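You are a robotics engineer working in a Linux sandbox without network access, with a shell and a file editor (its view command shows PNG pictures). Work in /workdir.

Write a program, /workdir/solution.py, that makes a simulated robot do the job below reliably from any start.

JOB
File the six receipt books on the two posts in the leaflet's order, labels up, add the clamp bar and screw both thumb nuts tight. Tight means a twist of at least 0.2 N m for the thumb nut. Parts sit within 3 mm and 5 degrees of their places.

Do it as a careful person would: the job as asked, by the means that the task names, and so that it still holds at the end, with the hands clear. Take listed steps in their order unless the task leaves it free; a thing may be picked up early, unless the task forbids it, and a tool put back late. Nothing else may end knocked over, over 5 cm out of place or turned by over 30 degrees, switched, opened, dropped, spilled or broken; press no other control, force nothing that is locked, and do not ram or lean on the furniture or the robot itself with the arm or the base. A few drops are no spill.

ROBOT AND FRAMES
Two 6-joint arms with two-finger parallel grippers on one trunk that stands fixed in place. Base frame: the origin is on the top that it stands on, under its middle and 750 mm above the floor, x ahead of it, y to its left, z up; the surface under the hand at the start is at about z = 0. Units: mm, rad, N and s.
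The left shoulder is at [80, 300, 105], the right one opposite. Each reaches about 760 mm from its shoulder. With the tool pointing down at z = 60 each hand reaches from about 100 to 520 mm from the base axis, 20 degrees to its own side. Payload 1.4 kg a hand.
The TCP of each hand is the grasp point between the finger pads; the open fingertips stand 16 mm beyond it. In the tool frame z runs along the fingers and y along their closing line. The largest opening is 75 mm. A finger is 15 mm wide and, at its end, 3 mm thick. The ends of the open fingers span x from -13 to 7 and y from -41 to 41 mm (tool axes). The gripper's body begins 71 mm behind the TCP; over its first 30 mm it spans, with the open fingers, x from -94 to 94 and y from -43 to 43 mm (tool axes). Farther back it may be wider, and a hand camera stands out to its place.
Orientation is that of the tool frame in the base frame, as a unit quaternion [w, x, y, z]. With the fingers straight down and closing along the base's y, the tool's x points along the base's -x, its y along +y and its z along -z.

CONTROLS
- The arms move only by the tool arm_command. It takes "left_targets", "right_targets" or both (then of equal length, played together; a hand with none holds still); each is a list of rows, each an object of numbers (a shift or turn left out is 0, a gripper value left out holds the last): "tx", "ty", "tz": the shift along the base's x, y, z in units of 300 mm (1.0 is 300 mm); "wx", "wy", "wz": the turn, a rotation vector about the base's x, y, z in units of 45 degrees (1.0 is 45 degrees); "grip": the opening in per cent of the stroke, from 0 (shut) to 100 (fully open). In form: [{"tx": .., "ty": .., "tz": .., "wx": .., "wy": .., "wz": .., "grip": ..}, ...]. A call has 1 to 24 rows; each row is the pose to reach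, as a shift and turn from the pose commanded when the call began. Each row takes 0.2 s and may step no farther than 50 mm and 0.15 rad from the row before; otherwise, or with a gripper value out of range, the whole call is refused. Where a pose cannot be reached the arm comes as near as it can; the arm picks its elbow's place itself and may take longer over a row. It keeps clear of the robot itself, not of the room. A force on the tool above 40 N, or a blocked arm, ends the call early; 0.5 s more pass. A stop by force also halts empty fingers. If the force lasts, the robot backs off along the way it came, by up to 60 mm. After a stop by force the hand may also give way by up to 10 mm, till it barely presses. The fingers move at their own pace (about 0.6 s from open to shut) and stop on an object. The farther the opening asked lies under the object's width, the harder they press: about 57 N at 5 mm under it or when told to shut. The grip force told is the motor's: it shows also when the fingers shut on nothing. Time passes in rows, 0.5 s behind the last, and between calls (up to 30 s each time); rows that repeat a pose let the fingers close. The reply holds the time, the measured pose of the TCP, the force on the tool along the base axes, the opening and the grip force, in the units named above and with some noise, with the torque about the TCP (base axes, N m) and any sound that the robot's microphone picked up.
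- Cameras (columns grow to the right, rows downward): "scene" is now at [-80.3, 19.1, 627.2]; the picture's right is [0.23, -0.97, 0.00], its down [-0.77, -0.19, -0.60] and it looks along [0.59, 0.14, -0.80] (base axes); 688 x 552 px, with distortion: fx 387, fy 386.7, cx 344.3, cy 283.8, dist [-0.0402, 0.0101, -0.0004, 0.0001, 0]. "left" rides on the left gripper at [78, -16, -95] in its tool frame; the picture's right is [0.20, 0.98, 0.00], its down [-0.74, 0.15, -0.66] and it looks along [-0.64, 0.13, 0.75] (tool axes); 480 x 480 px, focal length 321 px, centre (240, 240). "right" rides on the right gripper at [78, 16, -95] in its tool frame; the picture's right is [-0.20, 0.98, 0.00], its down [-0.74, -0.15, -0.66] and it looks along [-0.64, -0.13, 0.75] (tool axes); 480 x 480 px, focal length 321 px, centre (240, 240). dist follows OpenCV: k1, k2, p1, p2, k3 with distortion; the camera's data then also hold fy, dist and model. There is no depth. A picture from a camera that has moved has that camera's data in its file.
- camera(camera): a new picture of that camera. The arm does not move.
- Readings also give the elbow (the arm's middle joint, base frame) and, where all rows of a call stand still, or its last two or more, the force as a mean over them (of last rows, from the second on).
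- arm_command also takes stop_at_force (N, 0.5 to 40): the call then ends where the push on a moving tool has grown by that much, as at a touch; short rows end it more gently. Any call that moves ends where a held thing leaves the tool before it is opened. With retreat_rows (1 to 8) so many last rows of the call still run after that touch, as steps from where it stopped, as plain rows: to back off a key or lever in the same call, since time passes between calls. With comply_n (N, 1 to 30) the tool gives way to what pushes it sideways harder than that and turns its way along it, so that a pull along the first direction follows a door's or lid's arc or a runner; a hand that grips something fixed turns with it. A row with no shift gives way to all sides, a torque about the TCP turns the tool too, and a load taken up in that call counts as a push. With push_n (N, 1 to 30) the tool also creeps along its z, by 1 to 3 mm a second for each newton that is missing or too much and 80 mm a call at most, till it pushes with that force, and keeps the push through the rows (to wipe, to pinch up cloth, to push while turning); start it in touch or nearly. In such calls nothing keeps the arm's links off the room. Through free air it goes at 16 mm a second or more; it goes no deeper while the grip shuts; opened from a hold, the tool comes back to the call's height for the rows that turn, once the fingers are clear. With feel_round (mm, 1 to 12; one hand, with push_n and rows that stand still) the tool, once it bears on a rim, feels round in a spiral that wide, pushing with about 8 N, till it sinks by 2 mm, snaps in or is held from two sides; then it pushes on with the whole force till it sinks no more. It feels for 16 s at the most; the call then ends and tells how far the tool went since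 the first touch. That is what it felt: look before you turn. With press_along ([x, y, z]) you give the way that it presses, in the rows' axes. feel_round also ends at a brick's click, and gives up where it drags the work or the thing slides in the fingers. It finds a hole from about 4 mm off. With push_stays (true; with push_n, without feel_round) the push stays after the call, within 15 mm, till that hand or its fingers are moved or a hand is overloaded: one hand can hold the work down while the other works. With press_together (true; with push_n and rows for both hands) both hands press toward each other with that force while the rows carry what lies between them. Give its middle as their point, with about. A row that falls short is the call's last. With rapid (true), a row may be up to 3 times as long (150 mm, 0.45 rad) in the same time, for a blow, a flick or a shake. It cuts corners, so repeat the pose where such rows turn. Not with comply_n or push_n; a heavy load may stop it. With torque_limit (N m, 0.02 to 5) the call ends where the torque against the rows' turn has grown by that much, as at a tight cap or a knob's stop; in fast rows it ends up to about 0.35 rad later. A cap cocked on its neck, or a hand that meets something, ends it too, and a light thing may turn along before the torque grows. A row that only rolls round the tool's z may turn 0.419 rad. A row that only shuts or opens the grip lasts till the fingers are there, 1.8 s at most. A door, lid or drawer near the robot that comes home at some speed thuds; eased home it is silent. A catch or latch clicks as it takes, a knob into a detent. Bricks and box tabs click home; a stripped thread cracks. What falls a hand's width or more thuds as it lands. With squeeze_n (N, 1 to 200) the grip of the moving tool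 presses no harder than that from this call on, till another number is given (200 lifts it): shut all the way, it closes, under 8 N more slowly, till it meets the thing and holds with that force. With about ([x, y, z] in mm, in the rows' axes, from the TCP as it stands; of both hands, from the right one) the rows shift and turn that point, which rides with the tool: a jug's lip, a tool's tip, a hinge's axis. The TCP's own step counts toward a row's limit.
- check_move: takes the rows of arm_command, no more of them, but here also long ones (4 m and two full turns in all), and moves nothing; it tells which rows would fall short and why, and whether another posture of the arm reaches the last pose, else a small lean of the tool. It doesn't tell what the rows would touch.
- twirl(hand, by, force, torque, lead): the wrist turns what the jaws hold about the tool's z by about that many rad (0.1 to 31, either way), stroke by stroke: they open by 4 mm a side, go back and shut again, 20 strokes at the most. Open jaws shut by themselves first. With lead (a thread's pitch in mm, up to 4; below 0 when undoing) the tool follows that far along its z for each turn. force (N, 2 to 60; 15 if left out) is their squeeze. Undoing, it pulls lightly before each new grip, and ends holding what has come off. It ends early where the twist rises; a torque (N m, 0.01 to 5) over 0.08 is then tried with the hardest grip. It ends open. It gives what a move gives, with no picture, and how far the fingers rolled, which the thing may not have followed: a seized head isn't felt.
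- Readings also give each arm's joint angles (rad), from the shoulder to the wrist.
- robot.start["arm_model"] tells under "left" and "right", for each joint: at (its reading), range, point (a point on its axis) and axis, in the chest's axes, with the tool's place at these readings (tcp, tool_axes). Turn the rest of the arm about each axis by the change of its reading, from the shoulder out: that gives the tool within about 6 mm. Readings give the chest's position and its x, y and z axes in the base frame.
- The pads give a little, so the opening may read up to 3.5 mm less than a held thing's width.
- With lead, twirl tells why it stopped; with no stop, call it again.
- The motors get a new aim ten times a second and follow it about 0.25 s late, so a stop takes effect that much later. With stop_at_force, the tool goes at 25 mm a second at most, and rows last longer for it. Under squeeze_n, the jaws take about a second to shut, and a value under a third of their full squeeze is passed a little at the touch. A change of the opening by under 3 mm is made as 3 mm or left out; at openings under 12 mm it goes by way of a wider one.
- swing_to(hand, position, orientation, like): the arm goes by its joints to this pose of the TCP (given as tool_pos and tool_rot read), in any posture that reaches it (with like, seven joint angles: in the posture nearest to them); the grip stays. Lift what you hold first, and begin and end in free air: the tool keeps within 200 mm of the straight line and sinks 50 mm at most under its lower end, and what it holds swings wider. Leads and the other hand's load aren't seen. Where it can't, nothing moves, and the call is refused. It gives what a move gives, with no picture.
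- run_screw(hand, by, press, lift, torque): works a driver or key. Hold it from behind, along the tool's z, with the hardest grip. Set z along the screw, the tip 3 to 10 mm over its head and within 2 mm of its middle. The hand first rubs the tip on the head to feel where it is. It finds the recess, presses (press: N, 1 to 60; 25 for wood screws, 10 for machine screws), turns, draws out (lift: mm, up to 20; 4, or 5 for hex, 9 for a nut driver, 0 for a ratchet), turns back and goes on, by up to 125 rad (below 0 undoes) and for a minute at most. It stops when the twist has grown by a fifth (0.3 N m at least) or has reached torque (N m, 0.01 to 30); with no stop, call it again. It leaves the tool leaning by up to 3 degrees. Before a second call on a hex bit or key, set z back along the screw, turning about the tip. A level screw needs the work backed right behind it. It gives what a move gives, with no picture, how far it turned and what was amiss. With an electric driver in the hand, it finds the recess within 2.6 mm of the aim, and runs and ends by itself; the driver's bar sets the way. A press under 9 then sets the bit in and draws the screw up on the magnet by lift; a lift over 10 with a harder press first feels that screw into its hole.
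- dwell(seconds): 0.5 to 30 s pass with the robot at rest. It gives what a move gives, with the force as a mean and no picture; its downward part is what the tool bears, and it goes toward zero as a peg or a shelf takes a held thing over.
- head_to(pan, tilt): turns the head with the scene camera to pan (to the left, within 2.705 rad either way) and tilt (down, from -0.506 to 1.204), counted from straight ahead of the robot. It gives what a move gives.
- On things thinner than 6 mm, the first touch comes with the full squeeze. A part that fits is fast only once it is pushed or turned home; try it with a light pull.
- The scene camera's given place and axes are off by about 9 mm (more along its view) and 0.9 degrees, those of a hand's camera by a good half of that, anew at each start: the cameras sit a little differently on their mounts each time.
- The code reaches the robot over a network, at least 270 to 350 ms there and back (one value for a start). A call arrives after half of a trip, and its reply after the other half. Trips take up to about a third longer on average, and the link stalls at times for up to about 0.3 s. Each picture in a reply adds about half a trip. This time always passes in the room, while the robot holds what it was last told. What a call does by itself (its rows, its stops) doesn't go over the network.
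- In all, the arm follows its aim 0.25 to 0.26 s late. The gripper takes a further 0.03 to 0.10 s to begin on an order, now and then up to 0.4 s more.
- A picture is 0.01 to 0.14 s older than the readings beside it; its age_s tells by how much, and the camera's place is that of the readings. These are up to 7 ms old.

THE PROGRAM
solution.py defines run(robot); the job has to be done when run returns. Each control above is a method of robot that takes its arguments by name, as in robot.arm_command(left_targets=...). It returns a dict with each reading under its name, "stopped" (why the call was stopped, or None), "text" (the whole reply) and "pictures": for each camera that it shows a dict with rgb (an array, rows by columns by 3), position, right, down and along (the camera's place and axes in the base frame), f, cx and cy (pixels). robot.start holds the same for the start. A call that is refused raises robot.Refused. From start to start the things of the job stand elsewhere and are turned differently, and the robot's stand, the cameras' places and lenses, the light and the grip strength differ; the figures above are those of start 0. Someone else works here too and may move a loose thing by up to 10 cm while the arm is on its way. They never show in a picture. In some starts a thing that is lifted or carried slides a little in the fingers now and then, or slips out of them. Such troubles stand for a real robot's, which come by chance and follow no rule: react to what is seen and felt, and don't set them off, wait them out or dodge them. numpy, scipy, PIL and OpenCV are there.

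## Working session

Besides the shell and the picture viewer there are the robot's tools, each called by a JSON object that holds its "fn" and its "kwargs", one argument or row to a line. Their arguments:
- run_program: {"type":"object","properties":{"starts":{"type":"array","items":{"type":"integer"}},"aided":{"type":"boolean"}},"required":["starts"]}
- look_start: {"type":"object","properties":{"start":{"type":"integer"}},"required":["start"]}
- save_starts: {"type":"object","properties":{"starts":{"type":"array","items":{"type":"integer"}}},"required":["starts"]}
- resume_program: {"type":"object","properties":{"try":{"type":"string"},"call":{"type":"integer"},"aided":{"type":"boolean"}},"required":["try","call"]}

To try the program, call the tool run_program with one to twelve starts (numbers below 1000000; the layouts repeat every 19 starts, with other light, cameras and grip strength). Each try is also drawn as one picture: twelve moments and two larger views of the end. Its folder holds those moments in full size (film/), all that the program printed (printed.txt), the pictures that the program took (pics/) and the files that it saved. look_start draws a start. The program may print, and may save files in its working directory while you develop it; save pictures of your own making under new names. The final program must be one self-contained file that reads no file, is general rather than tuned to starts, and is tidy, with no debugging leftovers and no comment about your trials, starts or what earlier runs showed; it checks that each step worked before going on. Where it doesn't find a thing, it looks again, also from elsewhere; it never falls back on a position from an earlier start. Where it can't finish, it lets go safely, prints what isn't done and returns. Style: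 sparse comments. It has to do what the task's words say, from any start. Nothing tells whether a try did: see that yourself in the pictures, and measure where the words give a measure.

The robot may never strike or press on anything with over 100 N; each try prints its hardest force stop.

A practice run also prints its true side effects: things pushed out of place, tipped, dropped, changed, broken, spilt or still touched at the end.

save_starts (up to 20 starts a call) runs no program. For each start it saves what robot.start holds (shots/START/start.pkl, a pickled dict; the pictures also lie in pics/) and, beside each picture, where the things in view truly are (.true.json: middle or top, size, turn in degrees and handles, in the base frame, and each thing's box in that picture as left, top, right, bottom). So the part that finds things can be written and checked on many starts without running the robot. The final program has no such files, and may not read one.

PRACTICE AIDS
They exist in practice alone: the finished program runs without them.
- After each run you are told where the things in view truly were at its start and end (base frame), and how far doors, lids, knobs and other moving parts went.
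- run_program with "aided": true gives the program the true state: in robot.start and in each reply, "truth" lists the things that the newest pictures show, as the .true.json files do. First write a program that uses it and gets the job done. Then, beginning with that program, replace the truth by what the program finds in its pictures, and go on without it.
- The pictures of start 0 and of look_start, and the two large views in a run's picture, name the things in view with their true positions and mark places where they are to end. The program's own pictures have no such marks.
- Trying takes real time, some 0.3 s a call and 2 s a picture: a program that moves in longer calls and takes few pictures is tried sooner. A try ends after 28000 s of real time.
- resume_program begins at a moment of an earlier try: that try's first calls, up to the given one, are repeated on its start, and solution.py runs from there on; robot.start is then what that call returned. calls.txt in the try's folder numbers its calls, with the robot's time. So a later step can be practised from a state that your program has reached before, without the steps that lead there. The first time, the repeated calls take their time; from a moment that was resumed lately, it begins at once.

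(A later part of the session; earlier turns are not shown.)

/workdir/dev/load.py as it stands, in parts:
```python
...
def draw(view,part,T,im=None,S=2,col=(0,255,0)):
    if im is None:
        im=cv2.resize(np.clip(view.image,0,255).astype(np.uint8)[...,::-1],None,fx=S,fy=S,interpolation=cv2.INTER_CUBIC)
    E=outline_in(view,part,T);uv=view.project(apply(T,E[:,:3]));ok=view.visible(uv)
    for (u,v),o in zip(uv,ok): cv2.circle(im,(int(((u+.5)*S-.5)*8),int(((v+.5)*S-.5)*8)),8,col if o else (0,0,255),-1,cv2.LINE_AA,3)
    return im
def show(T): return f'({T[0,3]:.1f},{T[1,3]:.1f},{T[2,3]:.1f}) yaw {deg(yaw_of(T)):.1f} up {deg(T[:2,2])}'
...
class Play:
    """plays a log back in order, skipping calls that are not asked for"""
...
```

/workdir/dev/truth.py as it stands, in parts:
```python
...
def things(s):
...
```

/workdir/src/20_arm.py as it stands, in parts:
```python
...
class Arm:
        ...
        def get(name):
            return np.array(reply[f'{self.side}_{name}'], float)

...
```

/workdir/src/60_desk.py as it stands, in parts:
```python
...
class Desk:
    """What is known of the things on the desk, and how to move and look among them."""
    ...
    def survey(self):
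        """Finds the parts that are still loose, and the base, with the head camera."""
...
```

```bash
cd /workdir && cat src/40_parts.py src/50_calib.py
```

```text
# Sizes in mm. Each part's frame has its origin in its underside, x along its length and z up.
POST_X, POST_Y, POST_RADIUS, POST_TOP = 40.0, 14.0, 2.3, 103.0
BOARD, PLATE, BOOK, BAR = 8.0, 14.0, 12.0, 4.0
STACK = PLATE + 6 * BOOK
STEEPEST = rad(38)


def resting(rolls, yaws, middle):
    """Poses about the origin; rolls are (angle about the part's x, height of its middle)."""
    return [flat(0, 0, z, rad(yaw)) @ turn(X * rad(roll)) @ pose(-Z * middle) for roll, z in rolls for yaw in yaws]


def fingertips_at(P, yaw, pitch):
    return downward(P, yaw, pitch) @ pose(-Z * FINGER_TIP[2])


class Grasp:
    """A tool pose in the part's frame; fits tells whether the part can be filed from it."""

    def __init__(self, tool, width, cost, fits=True):
        self.tool, self.width, self.cost, self.fits = tool, width, cost, fits


class Part:
    POLISH = (30, 30, 6, 6, 6, 10)

    @property
    def middle(self):
        return self.boxes[0].mean(0)

    def corners(self):
        return np.vstack([corners(*box) for box in self.boxes])

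    def cloud(self):
        """Points about 10 mm apart that fill the part."""
        grids = [np.meshgrid(*[np.linspace(a, b, int((b - a) / 12) + 2) for a, b in box.T]) for box in self.boxes]
        return np.vstack([np.reshape(grid, (3, -1)).T for grid in grids])

    def grasp_frame(self, T):
        return T


class Book(Part):
    AREA, STEP, SURE = 4000, 3.0, 0.55
    LYING = resting([(0, BOARD)], range(0, 360, 10), 0)

    def __init__(self, index, month, tint):
        self.name, self.tint, self.tab = f'{month} book', tint, -60.0 + 24 * index
        self.seats = [pose([0, 0, PLATE + BOOK * index])]
        self.boxes = np.array([[[-75, -24, 0], [75, 24, BOOK]], [[self.tab - 11, -29, 8], [self.tab + 11, -24, BOOK]]])
        x, y0, y1, z = 55.5, -19.1, 5.1, BOOK
        front = line([-75, -24, z], [75, -24, z], Y)
        self.face = np.vstack([
            line([-x, y0, z], [x, y0, z], -Y), line([-x, y1, z], [x, y1, z], Y),
            line([-x, y0, z], [-x, y1, z], -X, 2), line([x, y0, z], [x, y1, z], X, 2),
            ring([-POST_X, POST_Y, z], 3.2, True), ring([POST_X, POST_Y, z], 3.2, True),
            line([-75, -24, z], [-75, 24, z], X), line([75, -24, z], [75, 24, z], -X),
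            front[abs(front[:, 0] - self.tab) > 18]])

    def colour(self, view):
        return view.tinted(*self.tint)

    def outline(self, eye):
        z = 0 if eye[1] > 24 else BOOK
        return np.vstack([self.face, line([-75, 24, z], [75, 24, z], -Y)])

    def grasps(self, T):
        return [Grasp(fingertips_at([x, 0, 3 + abs(pitch) / 15], yaw, rad(pitch)), 48, abs(x) / 15 + abs(pitch) / 8)
                for x in (0, -12, 12, -24, 24) if abs(x - self.tab) > 22
                for yaw in (0, np.pi) for pitch in (0, 10, -10, 20, -20, 30)]


class Base(Part):
    name = 'base'
    AREA, STEP, SURE = 14000, 3.0, 0.5
    LYING = resting([(0, 0)], range(0, 360, 10), 0)
    POLISH = (30, 30, 3, 0.5, 0.5, 10)

    def __init__(self):
        self.filed = []
        self.frame = np.array([[[-95, -45, 0], [95, 45, PLATE]]] + [
            [[x - 2.5, POST_Y - 2.5, PLATE], [x + 2.5, POST_Y + 2.5, POST_TOP]] for x in (-POST_X, POST_X)])

    @property
    def boxes(self):
        return np.vstack([self.frame] + [part.boxes + part.seats[0][:3, 3] for part in self.filed])

    def colour(self, view):
        return view.dark()

    def outline(self, eye):
        edges, boxes = [box_outline(*self.frame[0], 2, eye, 4)], self.boxes
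        for x in (-POST_X, POST_X):
            foot, top = np.array([[x, POST_Y, PLATE + 4], [x, POST_Y, POST_TOP - POST_RADIUS]])
            side = unit(np.cross(Z, eye - top))
            edges += [rod_side(foot, top, POST_RADIUS, eye, s * side, 2.5, False) for s in (-1, 1)]
            up = unit(np.cross(eye - top, side))
            for a in rad([-40, -13, 13, 40]):
                out = up * np.cos(a) + side * np.sin(a)
                edges.append([np.r_[top + POST_RADIUS * out, np.cross(out, unit(eye - top)), -out, 0]])
        E = np.vstack(edges)
        for lo, hi in boxes[3:]:
            E = E[~behind(E[:, :3], eye, lo - 1.5, hi + 1.5)]
        return E


class Bar(Part):
    name = 'clamp bar'
    AREA, STEP, SURE = 600, 1.5, 0.5
    LYING = resting([(0, 17)], range(0, 180, 10), 10) + resting([(99, 8)], range(0, 360, 10), 10)
    boxes = np.array([[[-18, -6, BAR - 1], [18, 6, 20]], [[-60, -9, 0], [60, 9, BAR]]])
    seats = [flat(0, POST_Y, STACK, yaw) for yaw in (0, np.pi)]

    def colour(self, view):
        return view.dark()

    def outline(self, eye):
        handle, plate = self.boxes
        steel = [box_outline(*plate, 0.2, eye, 4, False)]
        if abs(unit(eye)[2]) > 0.3:
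            steel += [ring([x, 0, BAR if eye[2] > 0 else 0], 3.0, True, 12, False) for x in (-POST_X, POST_X)]
        steel, black = np.vstack(steel), box_outline(*handle, 1, eye, 2)
        return np.vstack([steel[~behind(steel[:, :3], eye, *handle)], black[~behind(black[:, :3], eye, *plate)]])

    def grasp_frame(self, T):
        """A bar that leans a little is squared up by the closing fingers."""
        roll = np.arctan2(T[2, 1], T[2, 2])
        if abs(roll) > rad(45):
            return T
        return T @ pose(self.middle) @ turn(-X * roll) @ pose(Z * 7 * abs(roll) - self.middle)

    def grasps(self, T):
        if tilt_of(T) < rad(45):
            return [Grasp(fingertips_at([0, 0, 7 + abs(pitch) / 12], yaw, rad(pitch)), 12, abs(pitch) / 8)
                    for yaw in (0, np.pi) for pitch in (0, 10, -10, 20, -20, 30)]
        return righting_grasps(T, apply(T, [0, 0, 14]), 2, 36, range(0, 39, 6))


class Nut(Part):
    AREA, STEP, SURE = 500, 1.5, 0.55
    LYING = (resting([(0, 7.5), (0, 15.5), (180, 7.5)], [0], 7.5)
             + resting([(20, 9), (48, 11), (90, 12.5), (130, 11)], range(0, 360, 30), 7.5))
    RADIUS, HEIGHT, COLLAR = 12.5, 15.0, 5.5
    boxes = np.array([[[-11.5, -11.5, COLLAR], [11.5, 11.5, HEIGHT]], [[-5, -5, 0], [5, 5, COLLAR]]])

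    def __init__(self, name, x):
        self.name = f'{name} thumb nut'
        self.seats = [flat(x, POST_Y, STACK + BAR, rad(yaw)) for yaw in range(0, 360, 20)]

    def colour(self, view):
        return view.tinted(44, 20, 0.6)

    def outline(self, eye):
        edges, side = [], np.cross(Z, eye)
        for z, radius, facing in ((self.HEIGHT, self.RADIUS, eye[2] > self.HEIGHT),
                                  (self.COLLAR, self.RADIUS, eye[2] < self.COLLAR), (0, 6, eye[2] < 0)):
            E = ring([0, 0, z], radius, False, int(2.6 * radius))
            wall = ((E[:, :3] - eye) * E[:, 6:9]).sum(1) > 0
            E[:, 9] = (wall != facing) & (z > 0)
            if z == 0 and not facing:
                wall &= norm((E[:, :3] + (eye - E[:, :3]) * self.COLLAR / max(eye[2], 1))[:, :2], axis=1) > 13
            edges.append(E[wall | facing])
        if not -10 < eye[2] < self.HEIGHT + 10:
            edges.append(ring([0, 0, self.HEIGHT if eye[2] > 0 else 0], 2.5, True, 10, False))
        if norm(eye[:2]) > 2 * self.RADIUS:
            edges += [rod_side(Z * self.COLLAR, Z * self.HEIGHT, self.RADIUS, eye, s * side, 2) for s in (-1, 1)]
        return np.vstack(edges)

    def grasp_frame(self, T):
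        return levelled(T, self.middle) if tilt_of(T) < rad(6) else T

    def grasps(self, T):
        if tilt_of(T) < rad(6):
            return [Grasp(fingertips_at([0, 0, 5.5], rad(yaw), rad(pitch)), 25, pitch / 8, pitch == 0)
                    for yaw in range(0, 360, 20) for pitch in (0, 15, 30)]
        pitches = [np.degrees(min(tilt_of(T), STEEPEST)), *range(-18, 39, 8)]
        return righting_grasps(T, apply(T, self.middle), 5, 25, pitches)


def levelled(T, point):
    """The pose stood upright about a point of the part."""
    upright = turn(unit(np.cross(T[:3, 2], Z)) * tilt_of(T)) @ pose(R=T[:3, :3])
    return pose(apply(T, point)) @ upright @ pose(-point)


def righting_grasps(T, P, depth, width, leans):
    """Grasps of a tipped part at P that close along its tipping axis and lean toward its top."""
    grasps, toward = [], np.arctan2(T[1, 2], T[0, 2])
    for lean, side in itertools.product(rad(list(leans)), (-1, 1)):
        tool = fingertips_at(P, toward + (side > 0) * np.pi, side * lean) @ pose(Z * depth)
        lowest = apply(tool, corners([-6, 0, 16], [7, 0, 16]))[:, 2].min()
        grasps.append(Grasp(inv(T) @ raised(tool, max(0, 3 - lowest)), width, abs(tilt_of(T) - lean) * 4, False))
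    return grasps


BOOKS = [Book(i, month, tint) for i, (month, tint) in enumerate([
    ('January', (219, 22, 0.35)), ('February', (47, 10, 0.57)), ('March', (139, 30, 0.3)),
    ('April', (3, 11, 0.45)), ('May', (268, 24, 0.22)), ('June', (24, 9, 0.6))])]


def finger_tips(views, arm):
    """Directions of both finger tips in the hand camera: they stay dark while the background changes."""
    bright = np.sort([view.image.sum(2) for view in views], 0)[-2]
    view, tips = views[0], []
    for P in apply(inv(arm.mount), open_tips()):
        u, v = np.clip(np.rint(P[:2] / P[2] * view.focal + view.centre), 60, 420).astype(int)
        patch = cv2.resize(bright[v - 60:v + 60, u - 60:u + 60], None, fx=4, fy=4, interpolation=cv2.INTER_LINEAR)
        dark = patch < np.median(patch[:120]) * 0.72
        labels = cv2.connectedComponents(dark.astype(np.uint8))[1]
        rows, columns = np.nonzero(labels == np.bincount(labels[-1][dark[-1]], minlength=2)[1:].argmax() + 1)
        if len(rows) < 2000 or rows.min() < 8:
            return None
        top = rows < rows.min() + 12
        tips.append([u - 60 + (columns[top].mean() - 1.5) / 4, v - 60 + (rows.min() - 2) / 4])
    return (np.array(tips) - view.centre) / view.focal


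def open_tips():
    return (FINGER_TIP + Y * OPEN / 2) * [[1, -1, 1], [1, 1, 1]]


def carried(J, lever):
    """Twists (columns) moved to a point that lies lever away."""
    return np.vstack([J[:3] + np.cross(J[3:].T, lever).T, J[3:]])


def calibrate(arms, tips, sightings, places):
    """Fits the arms' joint offsets, their camera mounts and the parts' places to what was seen.

    A sighting is (arm, joint angles, part, its pose in the camera frame, covariance in the base's axes)."""
    parts = list(dict.fromkeys(s[2] for s in sightings))
    size = 12 * len(arms) + 6 * len(parts)
    spread = np.r_[rad([1.5, 1.5, 1.5, 2, 2, 2]), 6, 6, 6, rad([0.6] * 3)]

    def add(r, covariance, limit, *blocks):
        J = np.zeros((len(r), size))
        for at, block in blocks:
            J[:, at:at + block.shape[1]] = block
        W = np.linalg.inv(covariance)
        W = W / (1 + r @ W @ r / limit ** 2)
        normal[:] += J.T @ W @ J
        pull[:] += J.T @ W @ r

    for limit in (100, 100, 30, 10, 6, 4, 4, 4, 4, 4):
        normal, pull = np.zeros((size, size)), np.zeros(size)
        for i, arm in enumerate(arms):
            add(np.r_[arm.offsets, gap(arm.given_mount, arm.mount)], np.diag(spread ** 2), 100, (12 * i, np.eye(12)))
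            for tip, seen in zip(open_tips(), tips.get(arm, ())):
                P = apply(inv(arm.mount), tip)
                J = np.c_[np.eye(2), -P[:2] / P[2]] / P[2] @ arm.mount[:3, :3].T
                J = J @ carried(np.eye(6), tip - arm.mount[:3, 3])[:3]
                add(P[:2] / P[2] - seen, np.eye(2) * 0.0015 ** 2, 2 * limit, (12 * i + 6, -J))
        for arm, q, part, seen, covariance in sightings:
            tool, J = arm.chain(q + arm.offsets)
            camera = tool @ arm.mount
            T = camera @ seen
            mount = carried(np.kron(np.eye(2), tool[:3, :3]), T[:3, 3] - camera[:3, 3])
            add(gap(places[part], T), covariance, limit,
                (12 * arms.index(arm), np.c_[carried(J, T[:3, 3] - tool[:3, 3]), mount]),
                (12 * len(arms) + 6 * parts.index(part), -np.eye(6)))
        for i, part in enumerate(parts):
            T, on_board = places[part], isinstance(part, Book)
            r = np.r_[T[2, 3] - BOARD * on_board, -T[1, 2], T[0, 2]]
            add(r, np.diag([0.4, rad(0.15), rad(0.15)]) ** 2, limit if on_board else 100,
                (12 * len(arms) + 6 * i + 2, np.eye(3)))
        step = -np.linalg.solve(normal + 1e-6 * np.eye(size), pull)
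        for arm, x in zip(arms, step[:12 * len(arms)].reshape(-1, 12)):
            arm.offsets, arm.mount = arm.offsets + x[:6], moved(arm.mount, x[6:])
        for part, x in zip(parts, step[12 * len(arms):].reshape(-1, 6)):
            places[part] = moved(places[part], x)


def sighting(arm, q, part, view, fit):
    covariance = 6 * np.linalg.inv(fit.information + np.diag([1e-3] * 3 + [1] * 3))
    return arm, q, part, inv(view.T) @ fit.T, covariance + np.diag(np.r_[[0.5] * 3, [rad(0.12)] * 3] ** 2)
```

```bash
cd /workdir && cat src/60_desk.py dev/rec.py dev/load.py dev/truth.py dev/build.sh
```

```text
def hand_boxes(opening):
    fingers = [np.sort(np.array([[x, opening / 2, z0], [8, opening / 2 + thick, z1]]) * [1, side, 1], 0)
               for x, thick, z0, z1 in ((-7, 4, 6, 16), (-14, 6, -4, 6), (-25, 10, -16, -4), (-48, 20, -40, -16),
                                        (-75, 28, -71, -40)) for side in (-1, 1)]
    return np.array(fingers + [[[-94, -55, -200], [94, 55, -71]]])


def distance_to_boxes(P, boxes):
    outside = np.maximum(np.maximum(boxes[:, 0] - P[:, None], P[:, None] - boxes[:, 1]), 0)
    return np.sqrt((outside ** 2).sum(2).min()) if len(P) else np.inf


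class Desk:
    """What is known of the things on the desk, and how to move and look among them."""

    def __init__(self, robot):
        self.robot = robot
        self.arms = [Arm(robot, side) for side in ('left', 'right')]
        self.base, self.bar = Base(), Bar()
        self.nuts = [Nut('first', -POST_X), Nut('second', POST_X)]
        self.parts = [*BOOKS, self.bar, *self.nuts]
        self.places, self.decoys = {}, []
        self.overview, self.head_error, self.far_edge = None, np.eye(4), 600

    def obstacles(self, *without):
        return np.vstack([np.zeros((0, 3))] + [apply(T, part.cloud()) for part, T in self.places.items()
                                               if part not in without])

    def clearance(self, tool, opening, points, held=None):
        """Distance of the hand and what it holds from the points, the desk top and the desk's far side."""
        near = points[norm(points - apply(tool, [0, 0, -50]), axis=1) < 200]
        room = 60
        for T, boxes in [(tool, hand_boxes(opening))] + [(tool @ H, part.boxes) for part, H in (held or {}).items()]:
            ends = apply(T, boxes[:, CORNERS, [0, 1, 2]].reshape(-1, 3))
            room = min(room, distance_to_boxes(apply(inv(T), near), boxes), ends[:, 2].min(),
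                       (self.far_edge + 0.5 * ends[:, 2] - ends[:, 0]).min())
        return room

    def travel(self, arm, goal, opening=None):
        for other in self.arms:
            if other is not arm:
                self.park(other)
        self.go(arm, goal, opening)

    def go(self, arm, goal, opening):
        """Goes to joint angles by the lowest way that keeps clear of things."""
        points, ends = self.obstacles(), (arm.pose, arm.pose_at(goal))
        width = max(arm.opening, opening or 0)
        rooms = [self.clearance(T, width, points, arm.held) for T in ends]
        ways = []
        for height, radius in itertools.product(range(0, 221, 20), (0, 190)):
            path = []
            for T in ends:
                out = np.r_[T[:2, 3] - arm.foot, 0]
                shift = Z * max(0, height - T[2, 3]) + unit(out) * max(0, radius - norm(out))
                if norm(shift) > 3:
                    path.append(arm.reach(pose(shift) @ T))
            path.append(goal)
            if any(q is None for q in path) or radius and all(norm(T[:2, 3] - arm.foot) > radius for T in ends):
                continue
            steps = [a + (b - a) * s for a, b in zip([arm.q] + path, path)
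                     for s in np.linspace(0, 1, int(abs(b - a).max() / 0.05) + 2)]
            spare = min(self.clearance(T, width, points, arm.held) + 2
                        - min(30, *[room + 0.25 * norm((T - end)[:3, 3]) for room, end in zip(rooms, ends)])
                        for T in map(arm.pose_at, steps))
            if spare > max([-20] + [way[0] for way in ways]) and (not any(map(arm.cramped, steps)) or arm.allows(path)):
                ways.append((spare, path))
                if spare >= 0:
                    break
        if not ways:
            raise Failed('no clear way')
        path = ways[-1][1]
        stopped = arm.follow([q for q in path[:-1] for _ in (0, 1)] + [goal], 25 if arm.held else 35, opening)
        if stopped:
            raise Failed(stopped)

    def park(self, arm):
        side = np.sign(arm.foot[1])
        T = downward([140, 500 * side, 150], rad(68) * side)
        if norm(arm.pose[:3, 3] - T[:3, 3]) > 60:
            self.go(arm, arm.reach(T), OPEN)

    def look(self, arm):
        view = View(arm.look(), arm.pose @ arm.mount)
        view.cover_hand(arm.pose, arm.opening)
        view.solids = {part: arm.pose @ H for part, H in arm.held.items()}
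        return view.balance(arm.cast)

    def viewpoint(self, arm, P, swing, distance, lean=0, margin=25):
        """Joint angles that show P clear of the fingers, with the camera swung round from straight outward."""
        out, points = unit(np.r_[P[:2] - arm.foot, 0]), self.obstacles()
        for farther, more in itertools.product((0, 40, 80), (0, 10, -10, 20, -20, 30, 40)):
            T = turn(np.cross(out, Z) * rad(lean + more)) @ downward([0, 0, 0], np.arctan2(out[1], out[0]) + rad(swing))
            T = pose(P - apply(T @ arm.mount, unit(np.array([0, -0.35, 1])) * (distance + farther))) @ T
            q = arm.solve(T, 0.06)
            if q is not None and not arm.cramped(q) and self.clearance(T, OPEN, points) > margin:
                return q
        return None

    def survey(self):
        """Finds the parts that are still loose, and the base, with the head camera."""
        for arm in self.arms:
            self.park(arm)
        if self.overview is None:
            self.robot.head_to(pan=0.0, tilt=1.0)
        picture = self.robot.camera(camera='scene')['pictures']['scene']
        view = self.overview = View(picture, self.head_error @ camera_pose(picture))
        view.balance(colour_cast([view]))
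        for part in [self.base] + [part for part in self.parts if part not in self.base.filed]:
            fits = [fit for xy in patches(view, part) for fit in match(view, part, xy)[:1]]
            fits = [fit for fit in fits if fit.score > 0.45 and not any(
                type(other) is type(part) and norm(P - fit.T[:2, 3]) < 15 for other, P in self.decoys)]
            if fits:
                T = self.places[part] = max(fits, key=lambda fit: fit.score).T
                view.cover(apply(T, part.corners()), 1)
            elif part is not self.base:
                self.places.pop(part, None)
        view.blocked[:] = 0
        self.far_edge = 80 + max([450] + [T[0, 3] for T in self.places.values()])

    def calibrate(self):
        """Looks at the books and the base in many postures to learn where the hands and cameras truly are."""
        marks = [part for part in [self.base, *BOOKS] if part in self.places]
        looks, tips, rough = [], {}, dict(self.places)
        for arm in self.arms:
            books = sorted(marks[1:], key=lambda part: abs(norm(self.places[part][:2, 3] - arm.foot) - 230))
            far = min(books, key=lambda part: abs(norm(self.places[part][:2, 3] - arm.foot) - 380))
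            plan = [(books[0], 200, [(0, -15), (80, 0), (-80, 0)]), (far, 200, [(-60, 0), (0, 25), (60, 0)]),
                    (self.base, 260, [(75, 0), (0, 15), (-75, 0)])]
            views = []
            for part, distance, angles in plan:
                for swing, lean in angles:
                    q = self.viewpoint(arm, apply(self.places[part], Z * 20), swing, distance, lean, 45)
                    if q is not None:
                        self.travel(arm, q, OPEN)
                        views.append(View(arm.look(), arm.pose @ arm.mount))
                        views[-1].cover_hand(arm.pose, OPEN, 20)
                        looks.append((arm, arm.q, views[-1]))
            arm.cast = colour_cast(views)
            seen = finger_tips([view.balance(arm.cast) for view in views], arm)
            if seen is not None:
                tips[arm] = seen
        for span, grow in ((44, 20), (12, 3)):
            sightings = []
            for arm, q, view in looks:
                view.T, view.blocked[:] = arm.pose_at(q) @ arm.mount, 0
                view.cover_hand(arm.pose_at(q), OPEN, grow)
                for part in marks:
                    T = self.places[part]
                    shown = view.visible(view.project(apply(T, outline_in(view, part, T)[:, :3]))).mean()
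                    if shown > 0.55 and norm(T[:3, 3] - view.eye) < 380:
                        guesses = [T @ turn(Z * rad(a)) for a in (-5, 0, 5)]
                        fit = Fit([view], part, search(view, part, guesses, span, 4, 1)[0][1])
                        if fit.score > 0.6:
                            sightings.append(sighting(arm, q, part, view, fit))
            calibrate(self.arms, tips, sightings, self.places)
        self.align_head(rough, {s[2] for s in sightings})

    def align_head(self, rough, known):
        """Corrects the head camera by the parts whose places are now known, and the other places with it."""
        view, given = self.overview, self.overview.T
        pixels = np.vstack([view.project(apply(rough[part], part.corners()[:8])) for part in known])
        points = np.vstack([apply(self.places[part], part.corners()[:8]) for part in known])
        others = {part: view.project(apply(T, part.middle)) for part, T in rough.items() if part not in known}

        def misfit(x):
            view.T = moved(given, x)
            return np.r_[(view.project(points) - pixels).ravel(), x / [9, 9, 9, 0.02, 0.02, 0.02]]

        view.T = moved(given, least_squares(misfit, np.zeros(6), loss='soft_l1', x_scale='jac').x)
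        self.head_error = view.T @ inv(given) @ self.head_error
        for part, uv in others.items():
            self.places[part] = pose(view.ground(uv, 14) - apply(rough[part], part.middle)) @ rough[part]


import pickle, time, traceback
np.set_printoptions(linewidth=200, suppress=True, precision=2)
deg = np.degrees
def show(T): return f'({T[0,3]:.1f},{T[1,3]:.1f},{T[2,3]:.1f}) yaw {deg(yaw_of(T)):.1f} up {deg(T[:2,2])}'
def g6(x): return np.r_[x[:3], deg(x[3:])].round(1)
class Rec:
    def __init__(s, robot):
        s._r = robot; s.start = robot.start; s.Refused = robot.Refused; s.log = []; s.truth = {}
    def __getattr__(s, name):
        f = getattr(s._r, name)
        def call(**kw):
            rep = f(**kw); s.log.append((name, kw, rep))
            return rep
        return call
    def save(s):
        def pack(r):
            r = dict(r); r['pictures'] = {c: {**p, 'rgb': cv2.imencode('.png', p['rgb'], [16, 1])[1]} for c, p in r.get('pictures', {}).items()}
            return r
        pickle.dump((pack(s.start), [(n, k, pack(r)) for n, k, r in s.log]), open('log.pkl', 'wb'))
import glob,pickle,json,re,time
for _f in sorted(glob.glob('/workdir/src/*.py')): exec(compile(open(_f).read(),_f,'exec'))
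np.set_printoptions(linewidth=200,suppress=True,precision=2)
deg=np.degrees
def unpack(r):
    for p in r.get('pictures',{}).values():
        if p['rgb'].ndim<3: p['rgb']=cv2.imdecode(p['rgb'],1)
    return r
def loadlog(run):
    st,log=pickle.load(open(glob.glob(f'/workdir/runs/{run}*/log.pkl')[0],'rb'))
    return unpack(st),[(n,k,unpack(r)) for n,k,r in log]
class Fake:
    def __init__(s,st): s.start=st
    def camera(s,camera): return s.next
def replay(run):
    """yields (call number, arm, picture) with arm state updated"""
    st,log=loadlog(run);rb=Fake(st);arms={h:Arm(rb,h) for h in('left','right')};out=[]
    for i,(n,k,r) in enumerate(log):
        if n=='camera':
            c=k['camera']
            if c=='scene': out.append((i,c,None,None,r['pictures'][c]))
            else:
                rb.next=r;p=arms[c].look();out.append((i,c,arms[c].q.copy(),arms[c].opening,p))
        elif 'left_tool_pos' in r:
            for a in arms.values():a.note(r)
    return arms,out
def draw(view,part,T,im=None,S=2,col=(0,255,0)):
    if im is None:
        im=cv2.resize(np.clip(view.image,0,255).astype(np.uint8)[...,::-1],None,fx=S,fy=S,interpolation=cv2.INTER_CUBIC)
    E=outline_in(view,part,T);uv=view.project(apply(T,E[:,:3]));ok=view.visible(uv)
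    for (u,v),o in zip(uv,ok): cv2.circle(im,(int(((u+.5)*S-.5)*8),int(((v+.5)*S-.5)*8)),8,col if o else (0,0,255),-1,cv2.LINE_AA,3)
    return im
def show(T): return f'({T[0,3]:.1f},{T[1,3]:.1f},{T[2,3]:.1f}) yaw {deg(yaw_of(T)):.1f} up {deg(T[:2,2])}'
def tile(ims,cols,name='/workdir/pics/a.png'):
    H=max(i.shape[0] for i in ims);W=max(i.shape[1] for i in ims)
    ims=[cv2.copyMakeBorder(i,0,H-i.shape[0],0,W-i.shape[1],0) for i in ims]
    while len(ims)%cols: ims.append(ims[0]*0)
    cv2.imwrite(name,np.vstack([np.hstack(ims[i:i+cols]) for i in range(0,len(ims),cols)]))
def g6(x): return np.r_[x[:3], deg(x[3:])].round(1)
class End(Exception): pass
class Play:
    """plays a log back in order, skipping calls that are not asked for"""
    class Refused(Exception): pass
    def __init__(s,run): s.start,s.log=loadlog(run);s.i=0
    def __getattr__(s,name):
        def call(**kw):
            if s.i>=len(s.log): raise End()
            n,k,r=s.log[s.i]
            if n!=name:
                if name=='check_move': return {'text':''}
                if n=='check_move': s.i+=1;return call(**kw)
                if name=='arm_command': return next(r for n,k,r in s.log[s.i-1::-1] if 'left_tool_pos' in r)
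                s.i+=1;return call(**kw)
            s.i+=1;return r
        return call
import json,glob
def things(s):
    out={}
    for c in('scene','left','right'):
        for t in json.load(open(f'/workdir/shots/{s}/pics/000_{c}.true.json'))['things']:
            k=t['name']
            if k=='thumb nut':
                k='nut1' if 'nut1' not in out or out['nut1']['centre']==t['centre'] else 'nut2'
            out[k]=t
    return out
#!/bin/bash
# usage: build.sh exp.py
cd /workdir; cat src/*.py dev/rec.py $1 > solution.py; python3 -c "import solution"
```

View /workdir/start0/pics/000_scene.png

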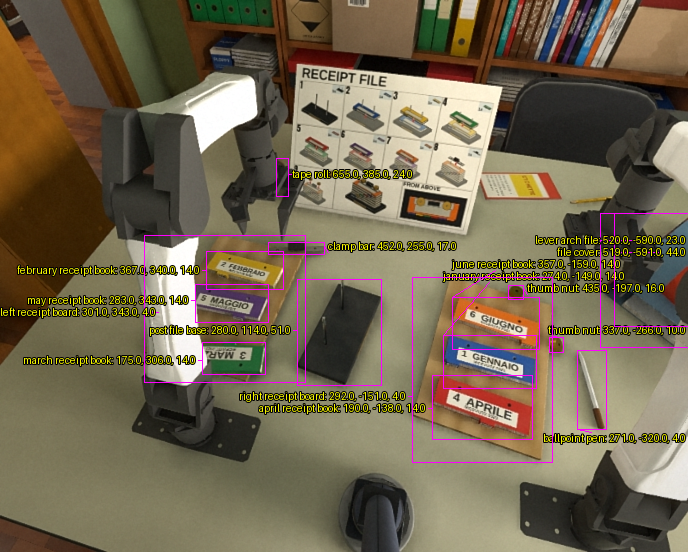

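```bash
cd /workdir && ls runs shots && python3 -c "
import sys; sys.path.insert(0,'dev')
from truth import things
import json
for k,t in things(0).items(): print(k, json.dumps({a:b for a,b in t.items() if a not in('box','name')}))
for s in range(19):
    t=things(s)
    f=lambda k: '%4d,%4d'%tuple(t[k]['centre'][:2]) if k in t else '    -    '
    names=[k for k in t if 'book' in k.lower() or 'base' in k or 'bar' in k or 'nut' in k]
    if s==0: print(sorted(names))
    print(s,' | '.join(f(k) for k in sorted(names)))
"
```

```text
runs:
002_start1
003_start4
004_start6
005_start7
006_start19
006_start20
006_start21
006_start22
006_start23
006_start24
006_start25
006_start26
006_start27
006_start28
007_start19
008_start24
009_start19
010_start23
010_start25
010_start26
010_start30
010_start35
010_start36

shots:
0
1
10
11
12
13
14
15
16
17
18
2
3
4
5
6
7
8
9
post file base {"centre": [280.0, 114.0, 51.0], "size": [190.0, 90.0, 103.0], "yaw": -8.0, "tilt": 0, "foot_top_z": [0.0, 103.0]}
january receipt book {"centre": [274.0, -149.0, 14.0], "size": [150.0, 53.0, 12.0], "yaw": -95.0, "tilt": 0, "foot_top_z": [8.0, 20.0]}
february receipt book {"centre": [367.0, 340.0, 14.0], "size": [150.0, 53.0, 12.0], "yaw": -94.0, "tilt": 0, "foot_top_z": [8.0, 20.0]}
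march receipt book {"centre": [175.0, 306.0, 14.0], "size": [150.0, 53.0, 12.0], "yaw": 102.0, "tilt": 0, "foot_top_z": [8.0, 20.0]}
april receipt book {"centre": [190.0, -138.0, 14.0], "size": [150.0, 53.0, 12.0], "yaw": -98.0, "tilt": 0, "foot_top_z": [8.0, 20.0]}
may receipt book {"centre": [283.0, 343.0, 14.0], "size": [150.0, 53.0, 12.0], "yaw": -89.0, "tilt": 0, "foot_top_z": [8.0, 20.0]}
june receipt book {"centre": [357.0, -159.0, 14.0], "size": [150.0, 53.0, 12.0], "yaw": -99.0, "tilt": 0, "foot_top_z": [8.0, 20.0]}
clamp bar {"centre": [452.0, 255.0, 17.0], "size": [120.0, 18.0, 20.0], "yaw": -69.0, "tilt": 13, "foot_top_z": [0.0, 34.0]}
nut1 {"centre": [337.0, -266.0, 10.0], "size": [25.0, 25.0, 15.0], "yaw": -176.0, "tilt": 43, "foot_top_z": [-7.0, 27.0]}
nut2 {"centre": [435.0, -197.0, 16.0], "size": [25.0, 25.0, 15.0], "yaw": -151.0, "tilt": 0, "foot_top_z": [8.0, 23.0]}
left receipt board {"centre": [301.0, 343.0, 4.0], "size": [200.0, 300.0, 8.0], "yaw": -92.0, "tilt": 0, "foot_top_z": [0.0, 8.0]}
ballpoint pen {"centre": [271.0, -320.0, 4.0], "size": [139.0, 8.0, 9.0], "yaw": -172.0, "tilt": 30, "foot_top_z": [-2.0, 10.0]}
right receipt board {"centre": [292.0, -151.0, 4.0], "size": [200.0, 300.0, 8.0], "yaw": -97.0, "tilt": 0, "foot_top_z": [0.0, 8.0]}
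tape roll {"centre": [655.0, 385.0, 24.0], "size": [92.0, 88.0, 48.0], "yaw": 180.0, "tilt": 0, "foot_top_z": [0.0, 48.0]}
file cover {"centre": [519.0, -591.0, 44.0], "handles": [[427.0, -693.0, 45.0]], "moves": "turns", "axis": [-0.74, 0.67, 0.0], "pivot": [614.0, -486.0, 44.0], "now": -0.0, "shut_open": [0.0, 178.0]}
lever arch file {"centre": [520.0, -590.0, 23.0], "size": [330.0, 285.0, 45.0], "yaw": 138.0, "tilt": 0, "foot_top_z": [0.0, 45.0]}
['april receipt book', 'clamp bar', 'february receipt book', 'january receipt book', 'june receipt book', 'march receipt book', 'may receipt book', 'nut1', 'nut2', 'post file base']
0  190,-138 |  452, 255 |  367, 340 |  274,-149 |  357,-159 |  175, 306 |  283, 343 |  337,-266 |  435,-197 |  280, 114
1  246,-224 |  508, 277 |  426, 300 |  331,-220 |  414,-215 |  213, 385 |  342, 300 |  502,-291 |  419,-108 |  391,  91
2  242,-153 |  455, 309 |  361, 340 |  327,-161 |  408,-262 |  167, 286 |  277, 336 |  467, -75 |  468,-224 |  354, 143
3  223,-182 |  442, 358 |  378, 361 |  308,-179 |  391,-177 |  179, 276 |  294, 364 |  448,-118 |  468,-273 |  363, 140
4  222,-271 |  457, 264 |  362, 253 |  307,-274 |  390,-277 |  169, 231 |  278, 259 |  462,-172 |  457,-267 |  333, -30
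5  252,-290 |  518, 180 |  435, 209 |  337,-295 |  419,-300 |  215, 262 |  340, 222 |  491,-212 |  405,-428 |  349, -61
6  256,-324 |  481, 184 |  416, 187 |  339,-310 |  421,-297 |  256, 232 |  332, 190 |  511,-276 |  515,-241 |  448, -25
7  277,-272 |  513, 130 |  411, 181 |  362,-282 |  444,-291 |  254, 242 |  332, 211 |  511,-263 |  503,-332 |  438, -21
8  265,-252 |  504, 238 |  439, 235 |  350,-253 |  518,-165 |  230, 278 |  356, 231 |  425,-163 |  500,-331 |  447,  24
9  226,-169 |  440, 350 |  355, 367 |  310,-156 |  392,-144 |  160, 254 |  237, 317 |  445,-275 |  463, -97 |  318, 107
10  247,-279 |  502, 216 |  438, 215 |  331,-294 |  490,-367 |  226, 226 |  354, 213 |  497,-226 |  511,-286 |  316, -24
11  224,-110 |  371, 278 |  414, 401 |  309,-111 |  392,-112 |  211, 343 |  495, 384 |  455,-189 |  463, -85 |  383, 172
12  258,-220 |  491, 278 |  400, 308 |  343,-220 |  426,-220 |  209, 290 |  316, 315 |  491,-319 |  412,-328 |  386, 102
13  231,-333 |  499, 102 |  486, 215 |  315,-323 |  398,-313 |  212, 232 |  322, 207 |  457,-234 |  489,-382 |  411, -81
14  208,-175 |  425, 333 |  361, 343 |  418, -72 |  435,-276 |  172, 398 |  278, 354 |  402,-137 |  467,-204 |  372, 122
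15  206,-128 |  508, 413 |  444, 412 |  291,-131 |  386, -85 |  224, 340 |  360, 410 |  464,-172 |  519,-223 |  398, 194
16  258,-320 |  524, 151 |  429, 198 |  343,-320 |  426,-320 |  199, 257 |  346, 190 |  518,-252 |  421,-427 |  362, -75
17  258,-120 |  480, 378 |  416, 384 |  343,-120 |  435,-179 |  243, 350 |  333, 392 |  523, -78 |  482, -12 |  366, 180
18  224,-112 |  518, 391 |  455, 401 |  308,-117 |  448,-120 |  249, 451 |  372, 415 |  516,-223 |  479, -11 |  409, 187
```

```bash
cd /workdir && cat > /tmp/a.py <<'E'
exec(open('/workdir/dev/load.py').read())
import sys; sys.path.insert(0,'/workdir/dev')
from truth import things
for s in range(19):
    t=things(s)
    job=[k for k in t if 'receipt book' in k or 'base' in k or 'bar' in k or 'nut' in k]
    ys=[t[k]['centre'][1] for k in job]
    print(s,'base',t['post file base']['centre'][:2],t['post file base']['yaw'],'y',min(ys),max(ys),[(k,t[k]['centre'],t[k].get('size'),t[k].get('yaw')) for k in t if k not in job and 'board' not in k and 'cover' not in k and 'pen' not in k])
d=Desk(Play('010_start30'))
d.survey()
im=None
for p,T in d.places.items():
    print(p.name,show(T)); im=draw(d.overview,p,T,im)
cv2.imwrite('/workdir/pics/a.png',im[200:900,200:1300])
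E
python3 /tmp/a.py
```

```text
0 base [280.0, 114.0] -8.0 y -266.0 343.0 [('tape roll', [655.0, 385.0, 24.0], [92.0, 88.0, 48.0], 180.0), ('lever arch file', [520.0, -590.0, 23.0], [330.0, 285.0, 45.0], 138.0)]
1 base [391.0, 91.0] -32.0 y -291.0 385.0 [('tape roll', [705.0, 335.0, 24.0], [92.0, 88.0, 48.0], 180.0), ('lever arch file', [570.0, -640.0, 23.0], [330.0, 285.0, 45.0], 138.0)]
2 base [354.0, 143.0] 164.0 y -262.0 340.0 [('tape roll', [655.0, 385.0, 24.0], [92.0, 88.0, 48.0], 180.0), ('lever arch file', [520.0, -590.0, 23.0], [330.0, 285.0, 45.0], 138.0)]
3 base [363.0, 140.0] 160.0 y -273.0 364.0 [('tape roll', [655.0, 385.0, 24.0], [92.0, 88.0, 48.0], 180.0), ('receipt file leaflet', [675.0, 107.0, 133.0], [420.0, 193.0, 265.0], -91.0)]
4 base [333.0, -30.0] -112.0 y -277.0 264.0 [('tape roll', [655.0, 285.0, 24.0], [92.0, 88.0, 48.0], 180.0), ('receipt file leaflet', [645.0, 8.0, 133.0], [420.0, 193.0, 265.0], -88.0), ('label packet', [795.0, -320.0, 2.0], [105.0, 190.0, 4.0], -166.0)]
5 base [349.0, -61.0] -107.0 y -428.0 262.0 [('tape roll', [705.0, 235.0, 24.0], [92.0, 88.0, 48.0], 180.0), ('receipt file leaflet', [740.0, -45.0, 133.0], [420.0, 193.0, 265.0], -90.0)]
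6 base [448.0, -25.0] 19.0 y -324.0 232.0 [('tape roll', [705.0, 235.0, 24.0], [92.0, 88.0, 48.0], 180.0), ('receipt file leaflet', [690.0, -38.0, 133.0], [420.0, 193.0, 265.0], -91.0)]
7 base [438.0, -21.0] 176.0 y -332.0 242.0 [('tape roll', [705.0, 235.0, 24.0], [92.0, 88.0, 48.0], 180.0), ('receipt file leaflet', [740.0, -45.0, 133.0], [420.0, 193.0, 265.0], -90.0)]
8 base [447.0, 24.0] -176.0 y -331.0 278.0 [('tape roll', [705.0, 285.0, 24.0], [92.0, 88.0, 48.0], 180.0), ('lever arch file', [570.0, -690.0, 23.0], [330.0, 285.0, 45.0], 138.0)]
9 base [318.0, 107.0] -3.0 y -275.0 367.0 [('tape roll', [655.0, 385.0, 24.0], [92.0, 88.0, 48.0], 180.0), ('receipt file leaflet', [633.0, 108.0, 133.0], [420.0, 193.0, 265.0], -88.0)]
10 base [316.0, -24.0] -160.0 y -367.0 226.0 [('tape roll', [705.0, 235.0, 24.0], [92.0, 88.0, 48.0], 180.0), ('receipt file leaflet', [741.0, -39.0, 133.0], [420.0, 193.0, 265.0], -93.0)]
11 base [383.0, 172.0] -91.0 y -189.0 401.0 [('lever arch file', [570.0, -540.0, 23.0], [330.0, 285.0, 45.0], 138.0)]
12 base [386.0, 102.0] 5.0 y -328.0 315.0 [('tape roll', [705.0, 335.0, 24.0], [92.0, 88.0, 48.0], 180.0), ('lever arch file', [570.0, -640.0, 23.0], [330.0, 285.0, 45.0], 138.0)]
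13 base [411.0, -81.0] -79.0 y -382.0 232.0 [('tape roll', [705.0, 235.0, 24.0], [92.0, 88.0, 48.0], 180.0), ('receipt file leaflet', [740.0, -45.0, 133.0], [420.0, 193.0, 265.0], -90.0)]
14 base [372.0, 122.0] -12.0 y -276.0 398.0 [('tape roll', [655.0, 385.0, 24.0], [92.0, 88.0, 48.0], 180.0), ('lever arch file', [520.0, -590.0, 23.0], [330.0, 285.0, 45.0], 138.0)]
15 base [398.0, 194.0] -161.0 y -223.0 413.0 [('lever arch file', [570.0, -540.0, 23.0], [330.0, 285.0, 45.0], 138.0)]
16 base [362.0, -75.0] -73.0 y -427.0 257.0 [('tape roll', [705.0, 235.0, 24.0], [92.0, 88.0, 48.0], 180.0), ('receipt file leaflet', [740.0, -45.0, 133.0], [420.0, 193.0, 265.0], -90.0)]
17 base [366.0, 180.0] -162.0 y -179.0 392.0 [('lever arch file', [570.0, -540.0, 23.0], [330.0, 285.0, 45.0], 138.0)]
18 base [409.0, 187.0] 160.0 y -223.0 451.0 [('lever arch file', [570.0, -540.0, 23.0], [330.0, 285.0, 45.0], 138.0)]
base (380.7,153.0,-6.3) yaw -91.0 up [2.1  1.21]
January book (309.6,-130.0,7.6) yaw -87.7 up [-0.34  0.12]
February book (404.1,375.9,6.3) yaw -90.0 up [0.59 2.45]
March book (203.7,317.3,5.6) yaw 179.7 up [ 2.14 -1.34]
April book (224.9,-129.6,8.1) yaw -90.6 up [-0.11 -0.6 ]
May book (484.4,359.4,4.9) yaw -92.8 up [1.34 2.35]
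June book (394.6,-131.3,4.4) yaw -92.0 up [0.61 0.38]
clamp bar (477.1,-456.5,9.3) yaw 49.0 up [ 40.52 -35.27]
first thumb nut (460.3,-100.4,3.0) yaw 32.9 up [  7.31 -14.45]
second thumb nut (453.5,-209.5,2.4) yaw 114.4 up [14.6   8.18]
```

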